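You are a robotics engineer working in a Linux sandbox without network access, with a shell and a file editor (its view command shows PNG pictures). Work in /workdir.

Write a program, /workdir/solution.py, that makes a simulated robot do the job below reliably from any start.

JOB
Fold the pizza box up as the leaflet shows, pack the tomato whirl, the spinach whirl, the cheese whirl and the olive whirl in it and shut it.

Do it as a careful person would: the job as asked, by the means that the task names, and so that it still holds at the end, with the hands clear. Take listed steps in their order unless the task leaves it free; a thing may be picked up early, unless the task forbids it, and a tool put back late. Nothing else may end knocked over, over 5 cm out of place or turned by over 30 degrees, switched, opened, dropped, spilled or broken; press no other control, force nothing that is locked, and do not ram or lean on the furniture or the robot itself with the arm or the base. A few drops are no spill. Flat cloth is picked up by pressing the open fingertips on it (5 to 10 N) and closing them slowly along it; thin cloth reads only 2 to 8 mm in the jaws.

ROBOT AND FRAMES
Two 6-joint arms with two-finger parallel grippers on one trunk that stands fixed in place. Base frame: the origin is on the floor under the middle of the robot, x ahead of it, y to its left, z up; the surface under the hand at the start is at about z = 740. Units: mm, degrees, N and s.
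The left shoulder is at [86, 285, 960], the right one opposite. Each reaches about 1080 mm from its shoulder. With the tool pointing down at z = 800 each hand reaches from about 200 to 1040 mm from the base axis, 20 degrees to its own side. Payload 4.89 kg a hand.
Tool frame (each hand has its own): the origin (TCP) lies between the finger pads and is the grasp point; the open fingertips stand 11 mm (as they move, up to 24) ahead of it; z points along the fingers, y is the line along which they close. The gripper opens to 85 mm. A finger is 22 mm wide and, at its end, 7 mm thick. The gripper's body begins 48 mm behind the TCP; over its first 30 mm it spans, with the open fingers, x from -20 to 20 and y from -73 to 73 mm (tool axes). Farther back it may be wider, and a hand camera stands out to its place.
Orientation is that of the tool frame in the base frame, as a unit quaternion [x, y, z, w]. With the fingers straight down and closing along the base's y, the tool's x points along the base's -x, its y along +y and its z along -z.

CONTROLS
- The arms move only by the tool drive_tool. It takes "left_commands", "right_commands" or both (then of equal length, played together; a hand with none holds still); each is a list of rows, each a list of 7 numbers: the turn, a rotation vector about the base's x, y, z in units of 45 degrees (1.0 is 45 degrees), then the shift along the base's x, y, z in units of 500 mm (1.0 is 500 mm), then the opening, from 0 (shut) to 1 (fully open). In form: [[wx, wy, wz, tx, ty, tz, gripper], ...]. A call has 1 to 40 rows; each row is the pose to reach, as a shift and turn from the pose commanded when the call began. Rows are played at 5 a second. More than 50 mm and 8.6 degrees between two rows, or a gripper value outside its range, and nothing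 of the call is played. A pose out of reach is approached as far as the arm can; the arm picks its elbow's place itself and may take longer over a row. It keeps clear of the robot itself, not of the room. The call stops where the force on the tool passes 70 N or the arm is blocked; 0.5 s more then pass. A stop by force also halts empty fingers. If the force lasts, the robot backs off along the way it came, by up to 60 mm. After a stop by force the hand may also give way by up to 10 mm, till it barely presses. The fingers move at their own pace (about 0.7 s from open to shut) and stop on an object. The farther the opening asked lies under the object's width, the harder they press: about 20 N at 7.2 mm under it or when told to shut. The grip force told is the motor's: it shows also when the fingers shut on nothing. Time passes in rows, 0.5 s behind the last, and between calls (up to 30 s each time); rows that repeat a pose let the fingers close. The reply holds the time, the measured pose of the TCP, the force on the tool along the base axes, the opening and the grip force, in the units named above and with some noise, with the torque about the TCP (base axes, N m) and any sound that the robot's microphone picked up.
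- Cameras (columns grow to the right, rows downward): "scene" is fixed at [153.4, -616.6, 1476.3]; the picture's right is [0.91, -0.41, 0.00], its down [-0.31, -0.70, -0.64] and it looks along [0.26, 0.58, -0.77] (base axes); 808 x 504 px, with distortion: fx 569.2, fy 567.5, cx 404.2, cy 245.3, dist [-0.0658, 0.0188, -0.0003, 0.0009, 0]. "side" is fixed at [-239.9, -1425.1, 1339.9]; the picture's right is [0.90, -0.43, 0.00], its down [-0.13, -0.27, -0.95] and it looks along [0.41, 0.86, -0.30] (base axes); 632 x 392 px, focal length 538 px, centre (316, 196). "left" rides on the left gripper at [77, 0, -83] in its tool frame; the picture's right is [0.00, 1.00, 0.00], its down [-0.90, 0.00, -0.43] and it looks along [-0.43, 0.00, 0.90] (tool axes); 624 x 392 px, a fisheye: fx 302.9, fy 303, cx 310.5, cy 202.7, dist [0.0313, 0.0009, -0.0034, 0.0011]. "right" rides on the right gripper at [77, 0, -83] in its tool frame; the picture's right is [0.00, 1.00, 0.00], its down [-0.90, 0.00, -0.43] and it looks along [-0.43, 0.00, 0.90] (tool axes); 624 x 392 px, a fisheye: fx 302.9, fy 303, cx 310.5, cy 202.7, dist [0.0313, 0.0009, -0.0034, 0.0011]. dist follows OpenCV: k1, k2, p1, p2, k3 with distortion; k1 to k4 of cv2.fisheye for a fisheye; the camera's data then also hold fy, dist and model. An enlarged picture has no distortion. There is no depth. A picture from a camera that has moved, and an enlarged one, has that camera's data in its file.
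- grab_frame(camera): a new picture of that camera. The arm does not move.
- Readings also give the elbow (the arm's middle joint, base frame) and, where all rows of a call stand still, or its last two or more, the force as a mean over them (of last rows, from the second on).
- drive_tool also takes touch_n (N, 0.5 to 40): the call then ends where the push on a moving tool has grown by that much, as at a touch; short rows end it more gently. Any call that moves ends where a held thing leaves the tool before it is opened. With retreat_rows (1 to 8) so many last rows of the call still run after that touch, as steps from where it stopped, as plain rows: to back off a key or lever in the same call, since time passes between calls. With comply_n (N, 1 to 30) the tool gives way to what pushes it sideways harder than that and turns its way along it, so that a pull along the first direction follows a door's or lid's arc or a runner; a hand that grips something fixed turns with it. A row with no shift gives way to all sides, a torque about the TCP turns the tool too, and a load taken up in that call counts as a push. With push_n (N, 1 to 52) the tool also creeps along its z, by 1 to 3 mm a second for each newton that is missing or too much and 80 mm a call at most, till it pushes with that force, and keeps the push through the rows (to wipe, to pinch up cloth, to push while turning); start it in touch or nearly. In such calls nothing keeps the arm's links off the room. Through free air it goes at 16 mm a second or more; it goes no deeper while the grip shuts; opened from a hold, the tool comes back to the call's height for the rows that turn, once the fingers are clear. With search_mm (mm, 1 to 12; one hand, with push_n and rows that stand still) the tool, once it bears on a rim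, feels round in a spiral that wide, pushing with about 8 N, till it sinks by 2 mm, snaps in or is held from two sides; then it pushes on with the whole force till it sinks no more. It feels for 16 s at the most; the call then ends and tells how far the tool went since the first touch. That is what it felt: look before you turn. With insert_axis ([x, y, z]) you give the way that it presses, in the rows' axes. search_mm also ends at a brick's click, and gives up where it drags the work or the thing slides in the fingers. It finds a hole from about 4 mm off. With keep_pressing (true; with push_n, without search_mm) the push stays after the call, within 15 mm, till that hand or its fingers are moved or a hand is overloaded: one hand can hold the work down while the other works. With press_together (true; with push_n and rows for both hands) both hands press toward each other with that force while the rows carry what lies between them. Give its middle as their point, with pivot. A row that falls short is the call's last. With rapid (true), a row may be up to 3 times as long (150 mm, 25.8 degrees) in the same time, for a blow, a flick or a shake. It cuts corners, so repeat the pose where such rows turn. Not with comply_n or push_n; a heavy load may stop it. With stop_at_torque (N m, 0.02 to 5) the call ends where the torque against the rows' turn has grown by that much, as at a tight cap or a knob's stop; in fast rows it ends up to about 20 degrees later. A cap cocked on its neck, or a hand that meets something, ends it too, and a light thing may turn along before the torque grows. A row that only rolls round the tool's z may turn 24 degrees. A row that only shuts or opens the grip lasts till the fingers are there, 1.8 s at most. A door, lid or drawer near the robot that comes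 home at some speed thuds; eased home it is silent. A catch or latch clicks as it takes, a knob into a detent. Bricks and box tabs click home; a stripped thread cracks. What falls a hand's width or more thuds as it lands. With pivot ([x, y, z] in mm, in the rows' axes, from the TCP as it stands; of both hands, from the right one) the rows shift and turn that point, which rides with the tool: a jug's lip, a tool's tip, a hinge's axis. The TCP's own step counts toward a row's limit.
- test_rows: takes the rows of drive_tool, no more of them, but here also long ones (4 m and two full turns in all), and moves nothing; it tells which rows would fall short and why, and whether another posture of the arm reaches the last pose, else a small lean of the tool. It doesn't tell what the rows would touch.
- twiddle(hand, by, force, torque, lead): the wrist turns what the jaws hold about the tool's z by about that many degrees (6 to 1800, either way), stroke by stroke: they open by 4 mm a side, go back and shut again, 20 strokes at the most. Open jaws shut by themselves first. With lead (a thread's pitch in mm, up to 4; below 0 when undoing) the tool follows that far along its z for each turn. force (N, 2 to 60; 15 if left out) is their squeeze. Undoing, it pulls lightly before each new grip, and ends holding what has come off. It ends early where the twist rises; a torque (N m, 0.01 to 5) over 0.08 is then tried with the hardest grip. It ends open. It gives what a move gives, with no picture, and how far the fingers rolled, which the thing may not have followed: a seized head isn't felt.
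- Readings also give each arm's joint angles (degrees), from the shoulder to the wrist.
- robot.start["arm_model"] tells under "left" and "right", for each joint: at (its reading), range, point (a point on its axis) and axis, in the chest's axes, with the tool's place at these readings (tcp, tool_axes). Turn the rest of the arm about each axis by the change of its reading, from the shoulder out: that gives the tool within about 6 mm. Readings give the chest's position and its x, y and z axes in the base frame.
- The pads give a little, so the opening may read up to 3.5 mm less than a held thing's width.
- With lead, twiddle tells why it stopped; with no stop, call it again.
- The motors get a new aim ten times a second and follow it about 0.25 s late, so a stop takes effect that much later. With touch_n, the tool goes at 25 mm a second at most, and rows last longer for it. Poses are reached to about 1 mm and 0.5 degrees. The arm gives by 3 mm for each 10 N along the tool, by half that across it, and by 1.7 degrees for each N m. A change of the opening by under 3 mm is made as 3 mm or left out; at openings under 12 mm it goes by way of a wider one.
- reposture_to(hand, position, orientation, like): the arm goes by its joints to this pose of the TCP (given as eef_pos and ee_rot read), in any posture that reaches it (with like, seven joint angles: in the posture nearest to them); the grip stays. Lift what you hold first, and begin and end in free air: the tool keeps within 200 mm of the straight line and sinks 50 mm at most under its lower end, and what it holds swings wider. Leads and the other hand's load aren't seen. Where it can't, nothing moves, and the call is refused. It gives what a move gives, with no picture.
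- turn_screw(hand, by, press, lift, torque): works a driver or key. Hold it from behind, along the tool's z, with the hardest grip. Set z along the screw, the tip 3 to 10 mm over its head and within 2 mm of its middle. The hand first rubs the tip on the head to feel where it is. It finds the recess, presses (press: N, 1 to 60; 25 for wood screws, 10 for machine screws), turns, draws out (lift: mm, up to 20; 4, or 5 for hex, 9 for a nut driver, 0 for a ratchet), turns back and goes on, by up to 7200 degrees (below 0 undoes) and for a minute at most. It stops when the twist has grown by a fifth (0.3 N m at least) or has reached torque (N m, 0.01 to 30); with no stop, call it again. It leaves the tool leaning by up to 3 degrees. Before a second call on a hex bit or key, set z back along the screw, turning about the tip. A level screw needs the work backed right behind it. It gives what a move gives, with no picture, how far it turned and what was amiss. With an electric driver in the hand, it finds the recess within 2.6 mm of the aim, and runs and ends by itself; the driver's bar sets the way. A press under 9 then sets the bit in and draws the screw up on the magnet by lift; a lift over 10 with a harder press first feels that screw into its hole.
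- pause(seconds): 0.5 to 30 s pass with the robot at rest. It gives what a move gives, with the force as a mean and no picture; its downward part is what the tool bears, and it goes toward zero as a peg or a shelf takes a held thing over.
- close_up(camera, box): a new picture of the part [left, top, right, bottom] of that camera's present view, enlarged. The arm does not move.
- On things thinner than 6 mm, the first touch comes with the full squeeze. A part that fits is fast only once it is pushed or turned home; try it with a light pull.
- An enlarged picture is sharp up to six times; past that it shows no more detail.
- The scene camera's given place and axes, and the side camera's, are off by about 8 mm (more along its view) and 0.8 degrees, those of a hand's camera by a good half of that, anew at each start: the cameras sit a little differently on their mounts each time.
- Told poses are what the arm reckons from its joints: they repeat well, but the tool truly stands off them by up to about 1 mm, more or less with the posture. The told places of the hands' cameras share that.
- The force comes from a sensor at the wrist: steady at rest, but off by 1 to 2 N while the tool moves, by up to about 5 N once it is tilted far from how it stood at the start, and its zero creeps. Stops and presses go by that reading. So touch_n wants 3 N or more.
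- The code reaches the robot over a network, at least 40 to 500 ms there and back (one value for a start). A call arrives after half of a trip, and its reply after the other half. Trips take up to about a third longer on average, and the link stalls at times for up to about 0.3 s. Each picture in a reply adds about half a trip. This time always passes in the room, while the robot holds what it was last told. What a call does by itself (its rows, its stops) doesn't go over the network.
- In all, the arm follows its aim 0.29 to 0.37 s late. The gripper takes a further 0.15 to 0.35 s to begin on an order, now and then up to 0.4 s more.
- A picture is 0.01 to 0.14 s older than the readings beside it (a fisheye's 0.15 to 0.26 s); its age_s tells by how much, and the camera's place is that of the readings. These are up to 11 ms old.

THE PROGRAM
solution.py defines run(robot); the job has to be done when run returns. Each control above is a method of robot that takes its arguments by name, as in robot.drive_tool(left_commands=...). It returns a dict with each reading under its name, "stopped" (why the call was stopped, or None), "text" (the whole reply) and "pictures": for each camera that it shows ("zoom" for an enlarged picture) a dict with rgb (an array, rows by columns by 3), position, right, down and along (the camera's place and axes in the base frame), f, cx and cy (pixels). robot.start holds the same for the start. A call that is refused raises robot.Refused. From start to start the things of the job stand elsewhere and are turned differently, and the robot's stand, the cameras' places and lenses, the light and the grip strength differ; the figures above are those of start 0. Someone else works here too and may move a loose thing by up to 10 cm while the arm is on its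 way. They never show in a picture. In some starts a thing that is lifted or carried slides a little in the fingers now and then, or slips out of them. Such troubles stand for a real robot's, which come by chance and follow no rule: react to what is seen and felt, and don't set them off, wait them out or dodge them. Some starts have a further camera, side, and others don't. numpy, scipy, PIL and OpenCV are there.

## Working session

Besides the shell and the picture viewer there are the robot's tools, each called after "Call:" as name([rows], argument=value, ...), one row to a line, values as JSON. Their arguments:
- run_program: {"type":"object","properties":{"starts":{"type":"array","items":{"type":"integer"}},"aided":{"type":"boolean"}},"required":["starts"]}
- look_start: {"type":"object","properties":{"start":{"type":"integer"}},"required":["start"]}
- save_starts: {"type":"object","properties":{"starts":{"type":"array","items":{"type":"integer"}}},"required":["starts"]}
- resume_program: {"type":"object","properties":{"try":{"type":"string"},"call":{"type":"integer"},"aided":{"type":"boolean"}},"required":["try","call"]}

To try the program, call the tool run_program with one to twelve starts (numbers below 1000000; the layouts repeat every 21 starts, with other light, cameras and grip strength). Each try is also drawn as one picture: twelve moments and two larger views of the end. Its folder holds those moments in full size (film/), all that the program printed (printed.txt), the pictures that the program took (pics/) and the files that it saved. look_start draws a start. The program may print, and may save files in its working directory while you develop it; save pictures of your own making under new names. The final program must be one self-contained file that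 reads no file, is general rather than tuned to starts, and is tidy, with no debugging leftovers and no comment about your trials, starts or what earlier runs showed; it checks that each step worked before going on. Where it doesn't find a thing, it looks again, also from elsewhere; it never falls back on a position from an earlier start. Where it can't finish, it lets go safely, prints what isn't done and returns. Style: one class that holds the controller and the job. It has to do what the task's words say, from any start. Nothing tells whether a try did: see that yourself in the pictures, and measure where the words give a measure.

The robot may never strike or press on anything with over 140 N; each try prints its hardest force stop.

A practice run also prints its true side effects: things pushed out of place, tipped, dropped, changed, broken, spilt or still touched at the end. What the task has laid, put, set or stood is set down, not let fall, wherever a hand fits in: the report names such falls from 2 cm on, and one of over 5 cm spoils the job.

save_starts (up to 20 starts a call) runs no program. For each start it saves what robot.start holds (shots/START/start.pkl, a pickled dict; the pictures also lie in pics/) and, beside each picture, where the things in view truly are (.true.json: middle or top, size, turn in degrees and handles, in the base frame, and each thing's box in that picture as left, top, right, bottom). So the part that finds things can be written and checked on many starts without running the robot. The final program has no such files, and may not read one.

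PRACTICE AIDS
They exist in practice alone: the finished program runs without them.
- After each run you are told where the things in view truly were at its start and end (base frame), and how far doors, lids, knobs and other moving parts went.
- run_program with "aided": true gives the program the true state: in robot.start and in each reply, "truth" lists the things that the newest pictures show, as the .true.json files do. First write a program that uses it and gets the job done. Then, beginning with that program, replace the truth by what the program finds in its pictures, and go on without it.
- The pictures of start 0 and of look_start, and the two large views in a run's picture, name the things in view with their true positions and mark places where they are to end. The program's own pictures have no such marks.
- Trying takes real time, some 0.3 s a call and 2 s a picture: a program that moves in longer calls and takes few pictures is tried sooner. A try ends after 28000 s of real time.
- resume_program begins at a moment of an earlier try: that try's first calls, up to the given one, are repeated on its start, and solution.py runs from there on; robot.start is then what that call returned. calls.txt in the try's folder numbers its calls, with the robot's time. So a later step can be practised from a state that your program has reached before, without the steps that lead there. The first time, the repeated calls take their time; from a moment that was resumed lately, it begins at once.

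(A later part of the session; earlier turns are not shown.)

```bash
cd /workdir && cat src/f_job.py src/z_dev.py
```

```text
    # ---------------------------------------------------------------- looking about

    def measure(self, views, changed=()):
        """Fits the box's place and its bent panels to the pictures; returns the share of its outline that they show so."""
        for name in changed:
            self.search(views, **{name: [self.state[name], *range(0, 110, 8)]})
        bent = {name: 10 if name in changed else 3 for name in PANELS if self.state[name] or name in changed}
        return self.fit(views, {'x': 4, 'y': 4, 'yaw': 2, **bent})

    def locate(self, *guesses):
        """Looks at the box, and for it if need be, with guesses at what has been folded. Says whether it was where it had been."""
        before, place, stood = dict(self.state), self.place(), dict(self.stands)
        for attempt in range(4):
            if attempt:
                self.travel(**{hand: self.box_lookout(hand, self.hold, 120 + 30 * attempt, 40 * (attempt - 2))
                               for hand in HANDS if hand != self.holder or attempt == 3})
            views, fits = self.look(), []
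            for moved, angles in product((False, True), guesses or [{}]):
                self.state = {**before, **angles}
                if moved:
                    self.find_box(views, (120, 120, 30), 40)
                fits.append((self.measure(views, angles) - .04 * len(fits), self.state))
                if fits[-1][0] > .8:
                    break
            support, self.state = max(fits, key=lambda fit: fit[0])
            if support > .62:
                if 0 < attempt < 3:
                    self.travel(**{hand: stood[hand] for hand in HANDS if hand != self.holder})
                return attempt < 3 and length(self.place() - place) < 8
            self.state = before
        raise Trouble('the box is not to be seen as it should be')

    def survey(self):
        """Finds the blank, learns how the hand cameras sit on their mounts, and finds the table's edge."""
        first = [self.make_view(camera, data) for camera, data in self.robot.start['pictures'].items() if camera != 'side']
        for swivels in ((-60, 60, 0), (-40, 70, 15), (-70, 40, -15)):
            self.state.update(x=650., y=-100., yaw=0.)
            self.find_box(first, (300, 420, 60), 60)
            views = []
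            for swivel, above in zip(swivels, (170, 130, 90)):
                self.travel(**{hand: self.box_lookout(hand, above=above, swivel=END[hand] * swivel) for hand in HANDS})
                views += self.look()
            self.find_box(views, (20, 20, 6), 20)
            mounts = {(hand, i): 5 if i < 3 else .7 for hand in HANDS for i in range(6)}
            support = self.fit(views, {'x': 15, 'y': 15, 'yaw': 5, **mounts})
            self.table_edge = self.find_table_edge(views, self.box_frame()[1], np.arange(-70, 71, 1.))
            if support > .85 and self.table_edge:
                self.wall = self.wall_limit(self.table_edge[0])
                return views
            first = views[-2:] + self.look(['scene'])
        raise Trouble('the blank or the table is not to be seen')

    def look_over(self, place, swivel=0):
        """Takes the nearer hand, its fingers open, over a place on the table and the other one out of its way."""
        hand = min(HANDS, key=lambda hand: length(ARM_BASE[hand] - place) + length(self.pose(hand)[0] - place) / 2 - 60 * END[hand])
        self.travel(**{hand: self.lookout(hand, place, 150, swivel)._replace(grip=85), OTHER[hand]: self.parked(OTHER[hand])})
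        return hand

    def seek_whirls(self, names):
        """Looks where the whirls were last seen and then about the table, till the named ones are found."""
        heading, distance = self.table_edge
        inward, along, _ = turn(Z, heading).T
        beside = self.box_frame()[1] @ along
        places = [self.whirls[name] for name in names if name in self.whirls][:1]
        places += [(distance + depth) * inward + (beside + offset) * along + TABLE * Z
                   for depth, offset in ((220, 340), (120, 200), (300, 420), (100, 420), (250, 120), (100, 0), (220, -250))]
        missing = set(names)
        for place, swivel in zip(places, cycle((0, 40, -40))):
            found = self.find_whirls(*self.look([self.look_over(place, swivel)]))
            self.whirls.update(found)
            missing -= set(found)
            if not missing:
                return
        raise Trouble(f'not to be seen: {", ".join(sorted(missing))} whirl')

    # ---------------------------------------------------------------- making room

    def best_place(self, steps):
        """The place for the blank from which all steps are best reached, clear of the whirls and the back of the table."""
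        heading, distance = self.table_edge
        inward, along, _ = turn(Z, heading).T
        start = self.place()
        grid = np.array(list(product(np.arange(80, 126, 15), np.arange(-150, 151, 15), np.arange(-24, 25, 4))))
        centres = (distance + grid[:, :1]) * inward + (start[:2] @ along[:2] + grid[:, 1:2]) * along
        places = np.column_stack([centres[:, :2], heading + grid[:, 2]])
        cost = (120 - grid[:, 0]) / 10 + np.abs(grid[:, 1]) / 50 + np.abs(grid[:, 2]) / 4

        def outline(places, points):
            return self.placed({'box': (points, np.eye(3), 0)}, places)['box'][0]

        cost += 5 * shortfall(distance + 265 - (outline(places, self.rim[::3]) @ inward).max(1), 10)
        cost += 5 * shortfall(outline(places, vec(-30, -170, 0)[None])[:, 0] @ inward - distance, 30)
        whirls = np.array(list(self.whirls.values()))
        for t, wanted in ((.3, 60), (.6, 70), (1, 95)):
            gap = self.gap(outline(start + t * (places - start), self.rim[::3]), np.zeros(1), whirls, 0)
            cost += 10 * shortfall(gap, wanted)
        total = cost
        for count, thorough in ((500, False), (30, True)):
            keep = np.argsort(total)[:count]
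            places, cost, total, angles = places[keep], cost[keep], cost[keep], dict(FLAT)
            for step in steps:
                total = total + np.min([rating for _, rating in self.ratings(step, angles, places, 3, thorough)], 0)
                angles.update(step.leaves)
        return places[total.argmin()]

    def drag_to(self, goal):
        """Slides the flat blank to its working place."""
        step = Step('drag', self.plan_drag, dict(across=(-30, 10, 50), left_swing=(0, 30, 60), right_swing=(0, 30)))
        for _ in range(4):
            if (np.abs(goal - self.place()) < (10, 10, 2.5)).all():
                return
            with self.guarded('sliding the blank'):
                down, = step.planner(self.state, **self.choose(step, np.linspace(self.place(), goal, 7))).moves
                self.approach(down)
                self.play(down)
                self.go(Move(*([self.in_base(ways[-1]._replace(step=12), place) for place in np.linspace(self.place(), goal, 7)]
                               for ways in (down.left, down.right))))
                self.state.update(zip(PLACE, goal))
            self.travel(**{hand: self.box_lookout(hand) for hand in HANDS})
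            self.locate()

    def make_ready(self):
        """Finds the things of the job and the table's left end, and lays the blank where both arms reach it well."""
        views = self.survey()
        self.seek_whirls(HUES)
        heading = self.table_edge[0]
        end = self.find_table_edge(views + self.views, np.mean(list(self.whirls.values()), 0), [heading - 90])
        self.wall = self.wall_limit(heading, -end[1] if end else 0)
        self.drag_to(self.best_place(self.folding_steps() + self.closing_steps()))

    # ---------------------------------------------------------------- folding

    @contextmanager
    def guarded(self, what):
        """Where something goes wrong, says so and lifts the hands that are not holding the box, slowly at first."""
        try:
            yield
        except Trouble as trouble:
            print(f'{what}: {trouble}')
            with suppress(Trouble):
                self.go(Move(**{hand: [raised(self.stands[hand], 15, 8), raised(self.stands[hand], 70, 25)]
                                for hand in HANDS if hand != self.holder}))

    def approach(self, move, watch=None):
        """Takes the hands to where a move begins, and follows the box if it has been moved meanwhile."""
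        for _ in range(3):
            goals = {hand: self.in_base(getattr(move, hand)[0]) for hand in HANDS if getattr(move, hand)}
            self.travel(**goals, **{hand: self.box_lookout(hand, watch) for hand in HANDS if watch and hand not in goals})
            if self.holder or self.locate():
                return
        raise Trouble('the box does not keep still')

    def take_hold(self, hand, hold):
        """Puts a hand down on the box to hold it, while the other one watches."""
        if hand == self.holder and np.allclose(hold.point, self.hold.point) and np.allclose(hold.axes, self.hold.axes):
            return
        down = Move(**{hand: [raised(hold, 100), raised(hold, 55)]})
        self.approach(down, hold)
        self.play(down, Move(**{hand: [raised(hold, 12)]}, touch=8), Move(**{hand: [hold]}))
        self.holder, self.hold = hand, hold
        if not self.locate():
            self.holder = self.hold = None
            raise Trouble('the box has moved')

    def work(self, step):
        """Does a step, looks at the result, and does it again if need be."""
        self.heard = ''
        for _ in range(4):
            guesses = [{name: self.state[name] for name in step.leaves}, step.leaves]
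            with self.guarded(step.name):
                plan = partial(step.planner, **self.choose(step))
                holder, hold, _ = plan(self.state)
                if holder:
                    self.take_hold(holder, hold)
                self.approach(plan(self.state).moves[0])
                self.play(*plan(self.state).moves)
                guesses.reverse()
            self.travel(**{hand: self.box_lookout(hand, self.hold) for hand in HANDS if hand != self.holder})
            self.locate(*guesses)
            if step.sound in self.heard and all(low <= self.state[name] <= high for name, (low, high) in step.limits.items()):
                return
        raise Trouble('it does not stay as it should')

    # ---------------------------------------------------------------- packing

    @staticmethod
    def parked(hand):
        return Way(PARKED[hand], tool(180))

    def other_whirls(self, name):
        return self.in_box_frame(np.array([place for other, place in self.whirls.items() if other != name]))

    def packed(self, name):
        """Whether a whirl lies in a corner of the box, where it leaves room for the others."""
        return self.inside(self.whirls[name]) and np.abs(self.in_box_frame(self.whirls[name]) - SPOTS.mean(0))[:2].min() > 24

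    def grip_choices(self, name):
        """The hands and the directions from which a whirl can be taken without touching the others or the box."""
        rim = self.in_box_frame(self.rim_points(self.state)[1]) * vec(1, 1, .3)
        azimuths = np.array(sorted(range(100, 261, 20), key=lambda azimuth: abs(azimuth - 189)))
        fingers = self.in_box_frame(self.whirls[name]) + 43 * np.array([[turn(Z, a) @ (side * Y) for side in (1, -1)] for a in azimuths])
        room = np.minimum(self.gap(fingers, np.zeros(1), self.other_whirls(name), 27), self.gap(fingers, np.zeros(1), rim, 2))
        return dict(hand=HANDS, azimuth=azimuths[room >= min(17, room.max() - 2)], lean=range(0, 31, 5), turned=(45, -45))

    def set_down(self, hand):
        """Lowers a held whirl till it lies, and lets it go."""
        tcp, axes = self.pose(hand)
        with suppress(Trouble):
            self.go(Move(**{hand: [Way(tcp * (X + Y) + (TABLE + 26) * Z, axes, 0 * Z, SOFT_GRIP, step=5)]}, touch=5))
        way = self.stands[hand]._replace(grip=60)
        self.go(Move(**{hand: [*[way] * 5, raised(way, 35, 15), raised(way, 90)]}))

    def carry(self, name):
        """Takes a whirl from where it lies to the box, looking before it grips and before it sets down."""
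        choices = self.choose(Step(name, partial(self.plan_whirl, name), self.grip_choices(name)))
        hand, plan = choices['hand'], partial(self.plan_whirl, name, self.state, **choices)
        source, hover = self.whirls[name], self.in_base(getattr(plan().moves[0], hand)[0])
        self.travel(**{hand: hover, OTHER[hand]: self.parked(OTHER[hand])})
        found = self.find_whirls(*self.look([hand]), IN_BOX if self.inside(source) else ON_BOARD)
        self.whirls.update(found)
        if name not in found or length(found[name] - source) > 15:
            raise Trouble('it is not where it was')
        near, down, grip, lift, bring = plan().moves
        self.play(near, down, grip)
        try:
            self.play(lift)
            if self.holds_whirl(hand):
                self.play(bring)
                if not self.locate():
                    self.approach(bring)
                self.play(bring)
            if not self.holds_whirl(hand):
                raise Trouble('it is not in the fingers')
        except Trouble:
            self.whirls[name] = self.pose(hand)[0] * (X + Y) + TABLE * Z
            if self.holds_whirl(hand):
                self.travel(**{hand: Way(source + 90 * Z, hover.axes, 0 * Z, SOFT_GRIP)})
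                self.set_down(hand)
                self.whirls[name] = source
            raise
        self.set_down(hand)

    def pack(self, name):
        """Packs a whirl, and sees to it that those before it still lie as they should."""
        names = list(HUES)[:list(HUES).index(name) + 1]
        waiting = [name]
        for _ in range(7):
            with self.guarded(f'{waiting[0]} whirl'):
                self.carry(waiting[0])
            hand = self.look_over(self.box_frame()[1])
            self.locate()
            found = self.find_whirls(self.views[HANDS.index(hand)], IN_BOX)
            self.whirls.update(found)
            if set(names) - set(found):
                self.seek_whirls([name for name in names if name not in found])
            waiting = [name for name in names if not self.packed(name)]
            if not waiting:
                return
        raise Trouble('it does not get into the box')

    # ---------------------------------------------------------------- the job

    def do_job(self):
        tasks = [('finding the blank', self.make_ready),
                 *((step.name, partial(self.work, step)) for step in self.folding_steps()),
                 *((f'{name} whirl', partial(self.pack, name)) for name in HUES),
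                 *((step.name, partial(self.work, step)) for step in self.closing_steps())]
        for index, (name, task) in enumerate(tasks):
            try:
                task()
            except (Trouble, self.robot.Refused) as trouble:
                print(f'{name}: {trouble}\nNot done: {", ".join(name for name, _ in tasks[index:])}.')
                break
        else:
            print('The box is folded, packed and shut.')
        with suppress(Trouble, self.robot.Refused):
            self.travel(**{hand: self.parked(hand) for hand in HANDS})


def run(robot):
    PizzaBoxPacker(robot).do_job()


np.set_printoptions(precision=1, suppress=True, linewidth=250)
TRUE_NAMES = {n: 'pizza box ' + n.replace('far', 'left').replace('near', 'right').replace('wing', 'lid wing').replace('flap', 'lid flap') for n in PANELS}
SHORT = {n: ''.join(w[0] for w in n.split()) if ' ' in n else n[:3] for n in PANELS}
PIV = {'front wall': (0, 86.5), 'back wall': (0, -86.5), 'left side': (81.5, 0), 'right side': (-81.5, 0), 'pizza box': (0, 0)}


import builtins


def print(*parts):
    line = ' '.join(map(str, parts))
    with open('log.txt', 'a') as f: f.write(line + '\n')
    if not line.startswith((' ', 'STEP', 'edge')): builtins.print(line[:110])


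class Dev(PizzaBoxPacker):
    truth, verbose, calls, only = [], True, 0, None

    def call(self, control, **arguments):
        reply = super().call(control, **arguments)
        self.calls += 1
        if reply.get('truth'): self.truth = reply['truth']
        if control == 'grab_frame': self.seen_truth.update({t['name']: t for t in reply.get('truth') or []})
        odd = [l for l in reply['text'].split('\n') if l and not l.startswith(('left_', 'right_', 'time_s', 'chest', 'stops so')) and 'joints allow' not in l]
        if odd and control == 'drive_tool': print('   >>', ' '.join(odd)[:260])
        return reply

    def true_state(self, things):
        now = {t['name']: t for t in things}
        state = {n: now[k]['now'] for n, k in TRUE_NAMES.items() if k in now and 'now' in now[k]}
        now = {k.replace('pizza box ', ''): t for k, t in now.items()}
        a, b = [q for n, q in PIV.items() if n in now], [now[n].get('pivot', now[n]['centre'])[:2] for n in PIV if n in now]
        if len(a) >= 3:
            a, b = np.array(a, float), np.array(b, float); am, bm = a.mean(0), b.mean(0)
            H = (a - am).T @ (b - bm); yaw = np.degrees(np.arctan2(H[0, 1] - H[1, 0], H[0, 0] + H[1, 1]))
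            state['place'] = vec(*(bm - turn(Z, yaw)[:2, :2] @ am), yaw)
        return state

    def look(self, cameras=HANDS):
        self.seen_truth = {}
        views = super().look(cameras)
        self.pictures = getattr(self, 'pictures', []) + [(self.calls - len(views) + i + 1, v.camera) for i, v in enumerate(views)]
        self.save()
        return views

    def save(self):
        import pickle
        self.notes = getattr(self, 'notes', {})
        self.notes[self.calls] = dict(state=dict(self.state), truth=dict(self.seen_truth), reading={k: v for k, v in self.reading.items() if k.startswith(HANDS)},
                                      white=dict(self.white), whirls=dict(self.whirls), edge=self.table_edge, wall=self.wall, aimed=dict(self.aimed),
                                      stands={h: tuple(w) for h, w in self.stands.items()}, holder=self.holder, hold=self.hold and tuple(self.hold))
        pickle.dump(self.notes, open('notes.pkl', 'wb'))

    def fit(self, views, leeway):
        result = super().fit(views, leeway)
        true = self.true_state(self.seen_truth.values())
        print(' fit#%d %.2f' % (self.calls, result), self.place(), 'err', self.place() - true['place'] if 'place' in true else '',
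              ' '.join('%s=%.0f/%s' % (SHORT[n], self.state[n], '%.0f' % true[n] if n in true else '?') for n in PANELS
                       if abs(self.state[n]) > 1 or abs(true.get(n, 0)) > 1), 't%.0f' % self.reading['time_s'])
        self.save()
        return result

    def find_whirls(self, view, height=ON_BOARD):
        found = super().find_whirls(view, height)
        print(' whirls#%d' % self.calls, *('%s %s' % (n, (p - self.seen_truth[n + ' whirl']['centre'])[:2] if n + ' whirl' in self.seen_truth else p[:2]) for n, p in found.items()))
        return found

    playing = False

    def play(self, *moves):
        self.playing = True
        try:
            super().play(*moves)
        finally:
            self.playing = False

    def go(self, move):
        before = self.true_state(self.truth)
        try:
            super().go(move)
        finally:
            if self.verbose and self.playing:
                axes, origin = self.box_frame(); out = []; true = self.true_state(self.truth)
                for hand in HANDS:
                    if getattr(move, hand):
                        way = getattr(move, hand)[-1]; p, R = self.pose(hand)
                        out += [hand[0], (p + R @ way.at - way.point) @ axes, self.force(hand) @ axes]
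                        if way.grip or way.at[2] < 20: out += ['o%.1f g%.1f' % (self.reading[hand + '_opening'], self.reading[hand + '_grip_force'])]
                print('  #%d' % self.calls, *out, ' '.join('%s=%.0f' % (SHORT[n], true[n]) for n in PANELS if n in true and abs(true[n] - before.get(n, 0)) > 2),
                      self.place() - true['place'] if 'place' in true else '')

    def choose(self, step, places=None):
        choices = super().choose(step, places)
        print('STEP', step.name, '#%d' % self.calls, *('%s=%s' % kv for kv in choices.items()), 't%.0f' % self.reading['time_s'])
        return choices

    def best_place(self, steps):
        place = super().best_place(steps)
        print('edge', vec(*self.table_edge), 'wall %.0f' % self.wall[1], 'place', place, 'mounts', *(vec(*(self.state[h, i] for i in range(6))) for h in HANDS))
        return place


def run(robot):
    Dev(robot).do_job()
```

```bash
cd /workdir && cat src/c_plan.py src/d_vision.py src/d_wfind.py
```

```text
    # ---------------------------------------------------------------- reach and room

    @staticmethod
    def tracks(plan):
        """The TCP positions and axes of each hand in a plan, side by side, and its widest opening."""
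        ways, done = {plan.holder: [plan.hold]} if plan.holder else {}, 1
        for move in plan.moves:
            count = max(len(move.left), len(move.right))
            for hand in HANDS:
                added = list(getattr(move, hand))
                if added or hand in ways:
                    earlier = ways.get(hand) or added[:1]
                    ways[hand] = padded(padded(earlier, done) + added, done + count)
            done += count
        return {hand: (np.array([way.point - way.axes @ way.at for way in track]), np.array([way.axes for way in track]),
                       max(way.grip for way in track)) for hand, track in ways.items()}

    @staticmethod
    def placed(tracks, places):
        """Tracks in the base frame, with the box at each of the places (x, y, yaw)."""
        frames = Rotation.from_euler('z', places[:, 2:], degrees=True).as_matrix()[:, None]
        origins = np.column_stack([places[:, :2], np.full(len(places), TABLE)])[:, None]
        return {hand: (origins + (frames @ tcp[..., None])[..., 0], frames @ axes, opening)
                for hand, (tcp, axes, opening) in tracks.items()}

    @staticmethod
    def gap(centres, radii, other_centres, other_radii):
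        """The least gap between two sets of balls, for each pose."""
        squares = (dot(centres, centres)[..., :, None] + dot(other_centres, other_centres)[..., None, :]
                   - 2 * centres @ np.swapaxes(other_centres, -1, -2))
        return (np.sqrt(np.abs(squares)) - radii[:, None] - other_radii).min((-1, -2))

    def wall_limit(self, heading, table_end=0):
        """The direction along the table to its left, where a wall may stand, and how far the left arm may go that way."""
        start, along = self.robot.start, turn(Z, heading) @ Y
        posture = self.posture('left', vec(*start['left_eef_pos']), Rotation.from_quat(start['left_ee_rot']).as_matrix())
        return along, max(table_end + 10, posture.housing @ along + 42, ARM_BASE['left'] @ along + 60)

    def stretch(self, tracks):
        """For each pose, a cost for coming near an arm's limits or the wall."""
        along, limit = self.wall
        postures = [self.posture(hand, tcp, axes) for hand, (tcp, axes, _) in tracks.items()]
        return sum(shortfall(arm.slack, 30) + 3 * shortfall(limit - 42 - arm.housing @ along, 15) for arm in postures)

    def crowding(self, tracks, points=None):
        """For each pose, a cost for the arms coming near each other or the points."""
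        balls = [self.balls(hand, *track) for hand, track in tracks.items()]
        cost = 3 * shortfall(self.gap(*balls[0], *balls[1]), 20) if len(balls) == 2 else 0
        return cost if points is None else cost + sum(3 * shortfall(self.gap(*arm, points, 0), 20) for arm in balls)

    def ratings(self, step, angles, places, stride=1, thorough=True):
        """Every way of choosing for a step, with its cost at each place of the box: for reach, room and preference."""
        for picks in product(*map(enumerate, step.choices.values())):
            ranks, values = zip(*picks)
            choices = dict(zip(step.choices, values))
            tracks = self.placed({hand: (tcp[::stride], axes[::stride], grip) for hand, (tcp, axes, grip)
                                  in self.tracks(step.planner(angles, **choices)).items()}, places)
            crowding = self.crowding(tracks).max(1) if thorough and len(tracks) == 2 else 0
            yield choices, 2 * sum(ranks) + self.stretch(tracks).max(1) + crowding

    def choose(self, step, places=None):
        """The choices with which a step has the most reach and room."""
        places = np.array([self.place()]) if places is None else places
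        return min(self.ratings(step, self.state, places), key=lambda rating: rating[1].max())[0]

    def travel(self, **goals):
        """Takes hands to their goals in the base frame, together or in turn, at the height that leaves the most room."""
        def over(way, height):
            return raised(way, max(0, TABLE + height - way.point[2]))

        def cost(route):
            poses, total = {hand: [(*self.aimed[hand], self.stands[hand].grip)] for hand in HANDS}, 0
            for move in route:
                rows = self.rows(move)
                count = max(map(len, rows.values()))
                poses = {hand: rows.get(hand) or poses[hand][-1:] * count for hand in HANDS}
                tracks = {hand: [np.array(part) for part in zip(*poses[hand])] for hand in HANDS}
                tracks = {hand: (tcp, axes, grips.max()) for hand, (tcp, axes, grips) in tracks.items()}
                total += count + self.crowding(tracks).sum()
                moving = {hand: tracks[hand] for hand in rows}
                total += self.stretch(moving).sum() + sum(self.crowding({hand: moving[hand]}, box).sum() for hand in moving)
            return total

        box = self.rim_points(self.state)[1, ::2]
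        orders = [[goals]] + ([[[hand], [OTHER[hand]]] for hand in HANDS] if len(goals) == 2 else [])
        routes = [[Move(**{hand: [over(self.stands[hand], height), over(goals[hand], height), goals[hand]] for hand in group})
                   for group in order] for height in (90, 150, 220, 290) for order in orders]
        for move in min(routes, key=cost):
            self.go(move)

    def lookout(self, hand, target, height, swivel=0):
        """A pose from which a hand's camera sees a place on the table, leaning back and keeping off the wall as need be."""
        home = unit((ARM_BASE[hand] - target) * (X + Y))

        def rated(shift, lean):
            axes = turn(np.cross(Z, home), lean) @ tool(np.degrees(np.arctan2(home[1], home[0])) + swivel)
            tip = target - shift * self.wall[0] - height / cos(lean) * axes[:, 2] + 20 * axes[:, 0]
            return self.stretch({hand: (tip - axes @ TIP, axes, 0)}) + (shift + lean) / 10, Way(tip, axes)

        return min((rated(*pick) for pick in product(range(0, 301, 25), (0, 10, 20, 30))), key=lambda rating: rating[0])[1]

    def box_lookout(self, hand, hold=None, above=90, swivel=0):
        """The lookout over a hand's own end of the box, clear of the other hand's hold."""
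        axes, origin = self.box_frame()
        rim = (self.rim_points(self.state)[1] - origin) @ axes
        along = max(70 if hand == 'left' else 170, END[hand] * hold.point[1] + 140 if hold else 0)
        top = max(50, rim[END[hand] * rim[:, 1] > along - 150, 2].max())
        way = self.lookout(hand, origin + END[hand] * along * axes[:, 1], top + above, swivel)
        return way._replace(grip=SOFT_GRIP) if self.holds_whirl(hand) else way

    # ---------------------------------------------------------------- the box in the pictures

    @staticmethod
    def sample_rims(spacing=5.):
        """Points round every panel of the flat blank, and the panel that each belongs to."""
        points, owners = [], []
        for index, panel in enumerate(PANELS.values()):
            corners = np.array([(x, y, 0.) for x, y in panel.outline])
            for a, b in zip(corners, np.roll(corners, -1, 0)):
                count = int(np.ceil(np.linalg.norm(b - a) / spacing))
                points += list(np.linspace(a, b, count, endpoint=False))
                owners += [index] * count
        return np.array(points), np.array(owners)

    def rim_points(self, state):
        """The rim points on the card's two faces, in the base frame. While the lid is held flat, the rest tips up."""
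        angles = {**state, 'floor': state['back wall'] if self.hold and self.hold.point[1] < -LID else 0}
        axes, shifts = (np.array(part)[self.rim_panel] for part in zip(*(panel_frame(name, angles) for name in PANELS)))
        outer = np.einsum('nij,nj->ni', axes, self.rim) + shifts
        box_axes, origin = self.box_frame([state[name] for name in PLACE])
        return origin + np.stack([outer, outer + CARD * axes[..., 2]]) @ box_axes.T

    @staticmethod
    def camera_pose(camera, data, state):
        """A camera's place and axes, corrected for how it sits on its mount."""
        mount = np.array([state[camera, i] for i in range(6)])
        axes = np.array([data['right'], data['down'], data['along']], float).T
        return data['position'] + axes @ mount[:3], axes @ turn(mount[3:])

    def project(self, view, points, state=None):
        data = view.data
        position, axes = self.camera_pose(view.camera, data, state or self.state)
        x, y, z = np.moveaxis((points - position) @ axes, -1, 0)
        k = data.get('dist', np.zeros(5))
        if data.get('model') == 'fisheye':
            radius = np.hypot(x, y) + 1e-9
            angle = np.minimum(np.arctan2(radius, z), 1.7)
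            scale = angle * np.polyval([*k[3::-1], 1], angle ** 2) / radius
            a, b = x * scale, y * scale
        else:
            a, b = np.clip([x, y] / np.maximum(z, 1), -1.5, 1.5)
            square = a * a + b * b
            scale = np.polyval([k[4], k[1], k[0], 1], square)
            a, b = (a * scale + 2 * k[2] * a * b + k[3] * (square + 2 * a * a),
                    b * scale + 2 * k[3] * a * b + k[2] * (square + 2 * b * b))
        return np.stack([data['f'] * a + data['cx'], data.get('fy', data['f']) * b + data['cy']], -1)

    @staticmethod
    def sample(image, pixels, outside=0.):
        return map_coordinates(image, [pixels[..., 1], pixels[..., 0]], order=1, cval=outside)

    @staticmethod
    def colour_cast(colours):
        """The colour in which a camera shows the grey table, which fills most of its first picture."""
        tint = np.log(colours[:, 0] / colours[:, 2])
        grey = colours[np.abs(tint - np.percentile(tint, 40)) < .04]
        return np.median(grey / grey[:, 1:2], 0)

    def make_view(self, camera, data):
        """Marks how much like card each pixel's colour is, and which pixels the arms leave free."""
        rgb = cv2.GaussianBlur(data['rgb'].astype(np.float32), (0, 0), .6) + 4
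        dark = rgb.max(2) < .3 * np.percentile(rgb.max(2), 90)
        rgb /= self.white.setdefault(camera, self.colour_cast(rgb[~dark]))
        tint = np.log(rgb[..., 0] / rgb[..., 2])
        card = np.clip(tint / CARD_TINT, 0, 1)
        seen = (~dark | (cv2.blur(card, (5, 5)) > .6)).astype(np.uint8)
        view = View(camera, data, rgb, tint, card, seen)
        position, axes = self.camera_pose(camera, data, self.state)
        ring = np.linspace(0, 360, 16, endpoint=False)[:, None]
        for hand in HANDS:
            tcp, tool_axes = self.pose(hand)
            whirl = [(tcp + 12 * tool_axes[:, 2], 33)] if self.holds_whirl(hand) else []
            for centre, radius in (*zip(*self.balls(hand, tcp, tool_axes, self.reading[hand + '_opening'])), *whirl):
                ray = centre - position
                if ray @ axes[:, 2] > radius:
                    right = unit(np.cross(axes[:, 1], ray))
                    circle = centre + (radius + 2) * (cos(ring) * right + sin(ring) * np.cross(unit(ray), right))
                    cv2.fillPoly(seen, [self.project(view, circle).astype(np.int32)], 0)
        return view._replace(seen=seen.astype(np.float32))

    def look(self, cameras=HANDS):
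        self.views = [self.make_view(camera, self.call('grab_frame', camera=camera)['pictures'][camera]) for camera in cameras]
        return self.views

    def cover(self, view, pixels):
        """The pixels that the box covers, given where its rim points lie in the picture."""
        mask = np.zeros(view.card.shape, np.uint8)
        for face in np.round(pixels * 8).astype(np.int32):
            for outline in np.split(face, np.flatnonzero(np.diff(self.rim_panel)) + 1):
                cv2.fillPoly(mask, [outline], 1, shift=3)
        return mask

    def search(self, views, **choices):
        """Takes into the state that combination of the choices with which the box best covers the card in the pictures."""
        votes = [(2 * view.card - 1) * view.seen * ((view.data['position'][2] - TABLE) / view.data['f']) ** 2 for view in views]

        def merit(state):
            points = self.rim_points(state)[1:]
            covered = sum(cv2.sumElems(cv2.copyTo(vote, self.cover(view, self.project(view, points, state))))[0]
                          for view, vote in zip(views, votes))
            return covered - 4 * sum(abs(state[name] - self.state[name]) for name in choices)

        self.state = max(({**self.state, **dict(zip(choices, values))} for values in product(*choices.values())), key=merit)

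    def find_edges(self, view, points, reach):
        """Pairs the rim points on the box's silhouette with the card's edges, looked for up to reach pixels away."""
        pixels = self.project(view, points)
        mask = self.cover(view, pixels).astype(np.float32)
        ahead, behind = np.roll(pixels[0], -1, 0) - pixels[0], pixels[0] - np.roll(pixels[0], 1, 0)
        straight = np.flatnonzero((dot(unit(ahead), unit(behind)) > .95) & (length(ahead) > 1)
                                  & (length(points[0] - view.data['position']) > 118))
        normal = unit(ahead + behind)[straight] @ [[0, 1], [-1, 0]]
        index, normal = np.tile(straight, 2), np.vstack([normal, -normal])
        face = (dot(pixels[1, index] - pixels[0, index], normal) > 0).astype(int)
        line = lambda offsets: pixels[face, index][:, None] + np.asarray(offsets)[:, None] * normal[:, None]
        free = ((self.sample(mask, line([2, 4, 6])).max(1) < .3)
                & (self.sample(view.seen, line([-5, -2, 2, 5])).min(1) > .9))
        index, normal, face = index[free], normal[free], face[free]
        offsets = np.arange(-reach - 4, reach + 5)
        card, seen = self.sample(view.card, line(offsets)), self.sample(view.seen, line(offsets))
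        windows = np.lib.stride_tricks.sliding_window_view(card, 9, 1)
        steps = windows[..., :4].mean(2) - windows[..., 5:].mean(2)
        steps *= np.lib.stride_tricks.sliding_window_view(seen, 9, 1).min(2) > .9
        best = np.argmax(steps - .15 * np.abs(offsets[4:-4]) / reach, 1)
        rows = np.arange(len(best))
        inside, outside = windows[rows, best, :2].mean(1), windows[rows, best, 7:].mean(1)
        share = (windows[rows, best, 2:7] - outside[:, None]) / np.maximum(inside - outside, .3)[:, None]
        miss = offsets[4:-4][best] + share.sum(1) - 2.5
        return face, index, normal, dot(pixels[face, index], normal) + miss, steps[rows, best] > .55

    def fit(self, views, leeway):
        """Fits the named parts of the state, each within about its leeway, to the card's edges; returns the share found."""
        leeway = {'blur': .5, **leeway}
        names, spread = list(leeway), np.array(list(leeway.values()))
        before = np.array([self.state[name] for name in names])
        for reach in (14, 10, 7, 5, 4, 3, 3):
            points = self.rim_points(self.state)
            edges = [self.find_edges(view, points, reach) for view in views]

            def misses(state):
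                moved = self.rim_points(state)
                return np.concatenate([dot(self.project(view, moved[face, index], state), normal) + state['blur'] - target
                                       for view, (face, index, normal, target, _) in zip(views, edges)])

            miss, found = misses(self.state), np.concatenate([edge[4] for edge in edges])
            slopes = np.array([misses({**self.state, name: self.state[name] + .01}) - miss for name in names]).T / .01
            offset = np.array([self.state[name] for name in names]) - before
            change = np.zeros(len(names))
            for _ in range(4):
                weight = found / (1 + ((miss + slopes @ change) / (reach / 4)) ** 2) / 4
                variance = np.linalg.inv(slopes.T * weight @ slopes + np.diag(spread ** -2.))
                change = -variance @ (slopes.T @ (weight * miss) + offset / spread ** 2)
            self.state.update({name: self.state[name] + step for name, step in zip(names, change)})
        return (found & (np.abs(miss) < 2.5)).sum() / (len(miss) + 10)

    def find_box(self, views, spans, step):
        """Looks for the box within the spans (x, y, yaw) round its last place, from coarse to fine."""
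        spans, step = vec(*spans), vec(step, step, step / 3)
        while step[0] > 4:
            counts = np.ceil(spans / step)
            self.search(views, **{name: self.state[name] + np.arange(-count, count + 1) * size
                                  for name, count, size in zip(PLACE, counts, step)})
            spans, step = step, step / 2

    def find_table_edge(self, views, origin, headings):
        """An edge of the table near a point on it, as a heading and a distance from the base: a long, sharp drop in light."""
        depths, sideways = np.arange(-480, -30, 3.), np.arange(-400, 401, 16.)
        best, edge = 0, None
        for heading in headings:
            inward, along, _ = turn(Z, heading).T
            votes = 0
            for view in views:
                pixels = self.project(view, origin + depths[:, None, None] * inward + sideways[:, None] * along)
                light = self.sample(view.rgb[..., 2], pixels, 1.)
                bare = self.sample(view.seen * (view.card < .5), pixels) > .9
                drop = 1 - light[:-3] / light[3:]
                drop -= np.maximum(np.abs(np.roll(drop, -4, 0)), 0)
                votes = np.maximum(votes, np.clip(drop * 5, 0, 1) * bare[3:] * bare[:-3])
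            votes = np.convolve(votes.sum(1), np.ones(3) / 3, 'same')
            if votes.max() > best:
                best, edge = votes.max(), (heading, origin @ inward + depths[votes.argmax()] + 4.5)
        return edge if best > 9 else None

    def find_whirls(self, view, height=ON_BOARD):
        """The whirls in a picture, by name: round, more orange than what lies about them, and of their filling's hue."""
        pitch, steps = 1.5, np.arange(-220, 221)
        camera = self.camera_pose(view.camera, view.data, self.state)[0]
        points = camera * (X + Y) + TABLE * Z + pitch * (steps[:, None, None] * X + steps[:, None] * Y)
        slant = length((points - camera)[..., :2]) / (camera[2] - TABLE)
        low, middle, top = (self.project(view, points + (height + rise) * Z) for rise in (-7, 0, 7))
        radius = pitch * np.hypot(*np.mgrid[-26:27, -26:27])

        def mean(image, inner, outer):
            ring = (inner <= radius) & (radius <= outer)
            return cv2.filter2D(image.astype(np.float32), -1, ring / ring.sum())

        dough = np.log(view.rgb[..., 0]) + 2 * np.clip(view.tint, 0, .7)
        dough = np.min([cv2.morphologyEx(self.sample(dough, pixels), cv2.MORPH_CLOSE, np.ones((3, 3))) for pixels in (low, top)], 0)
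        contrast = ((mean(dough, 21, 25) - mean(dough, 29, 33)) * (mean(self.sample(view.tint, middle) > .52, 0, 24) > .75)
                    * (mean(self.sample(view.seen, middle), 0, 24) > .8) * (slant < np.where(self.inside(points), .9, 1.6)))
        colours = np.stack([self.sample(view.rgb[..., i], top, 4.) for i in range(3)], -1)
        logs = np.log(colours)
        richness = logs[..., 0] - logs[..., 2] + length(logs - cv2.GaussianBlur(logs, (0, 0), 3))
        found = {}
        while contrast.max() > .2:
            centre = points[np.unravel_index(contrast.argmax(), contrast.shape)]
            distance = length(points - centre)
            hue = -np.diff(np.log(colours[distance < 16].mean(0)))
            name = min(HUES, key=lambda kind: length(HUES[kind] - hue))
            if np.median(richness[distance < 16]) > .77 and (contrast.max() > .55 or self.inside(centre)):
                found.setdefault(name, centre)
            contrast[distance < 48] = 0
        return found

    def in_box_frame(self, points):
        axes, origin = self.box_frame()
        return (points - origin) @ axes

    def inside(self, points):
        return np.abs(self.in_box_frame(points))[..., :2].max(-1) < 62
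```

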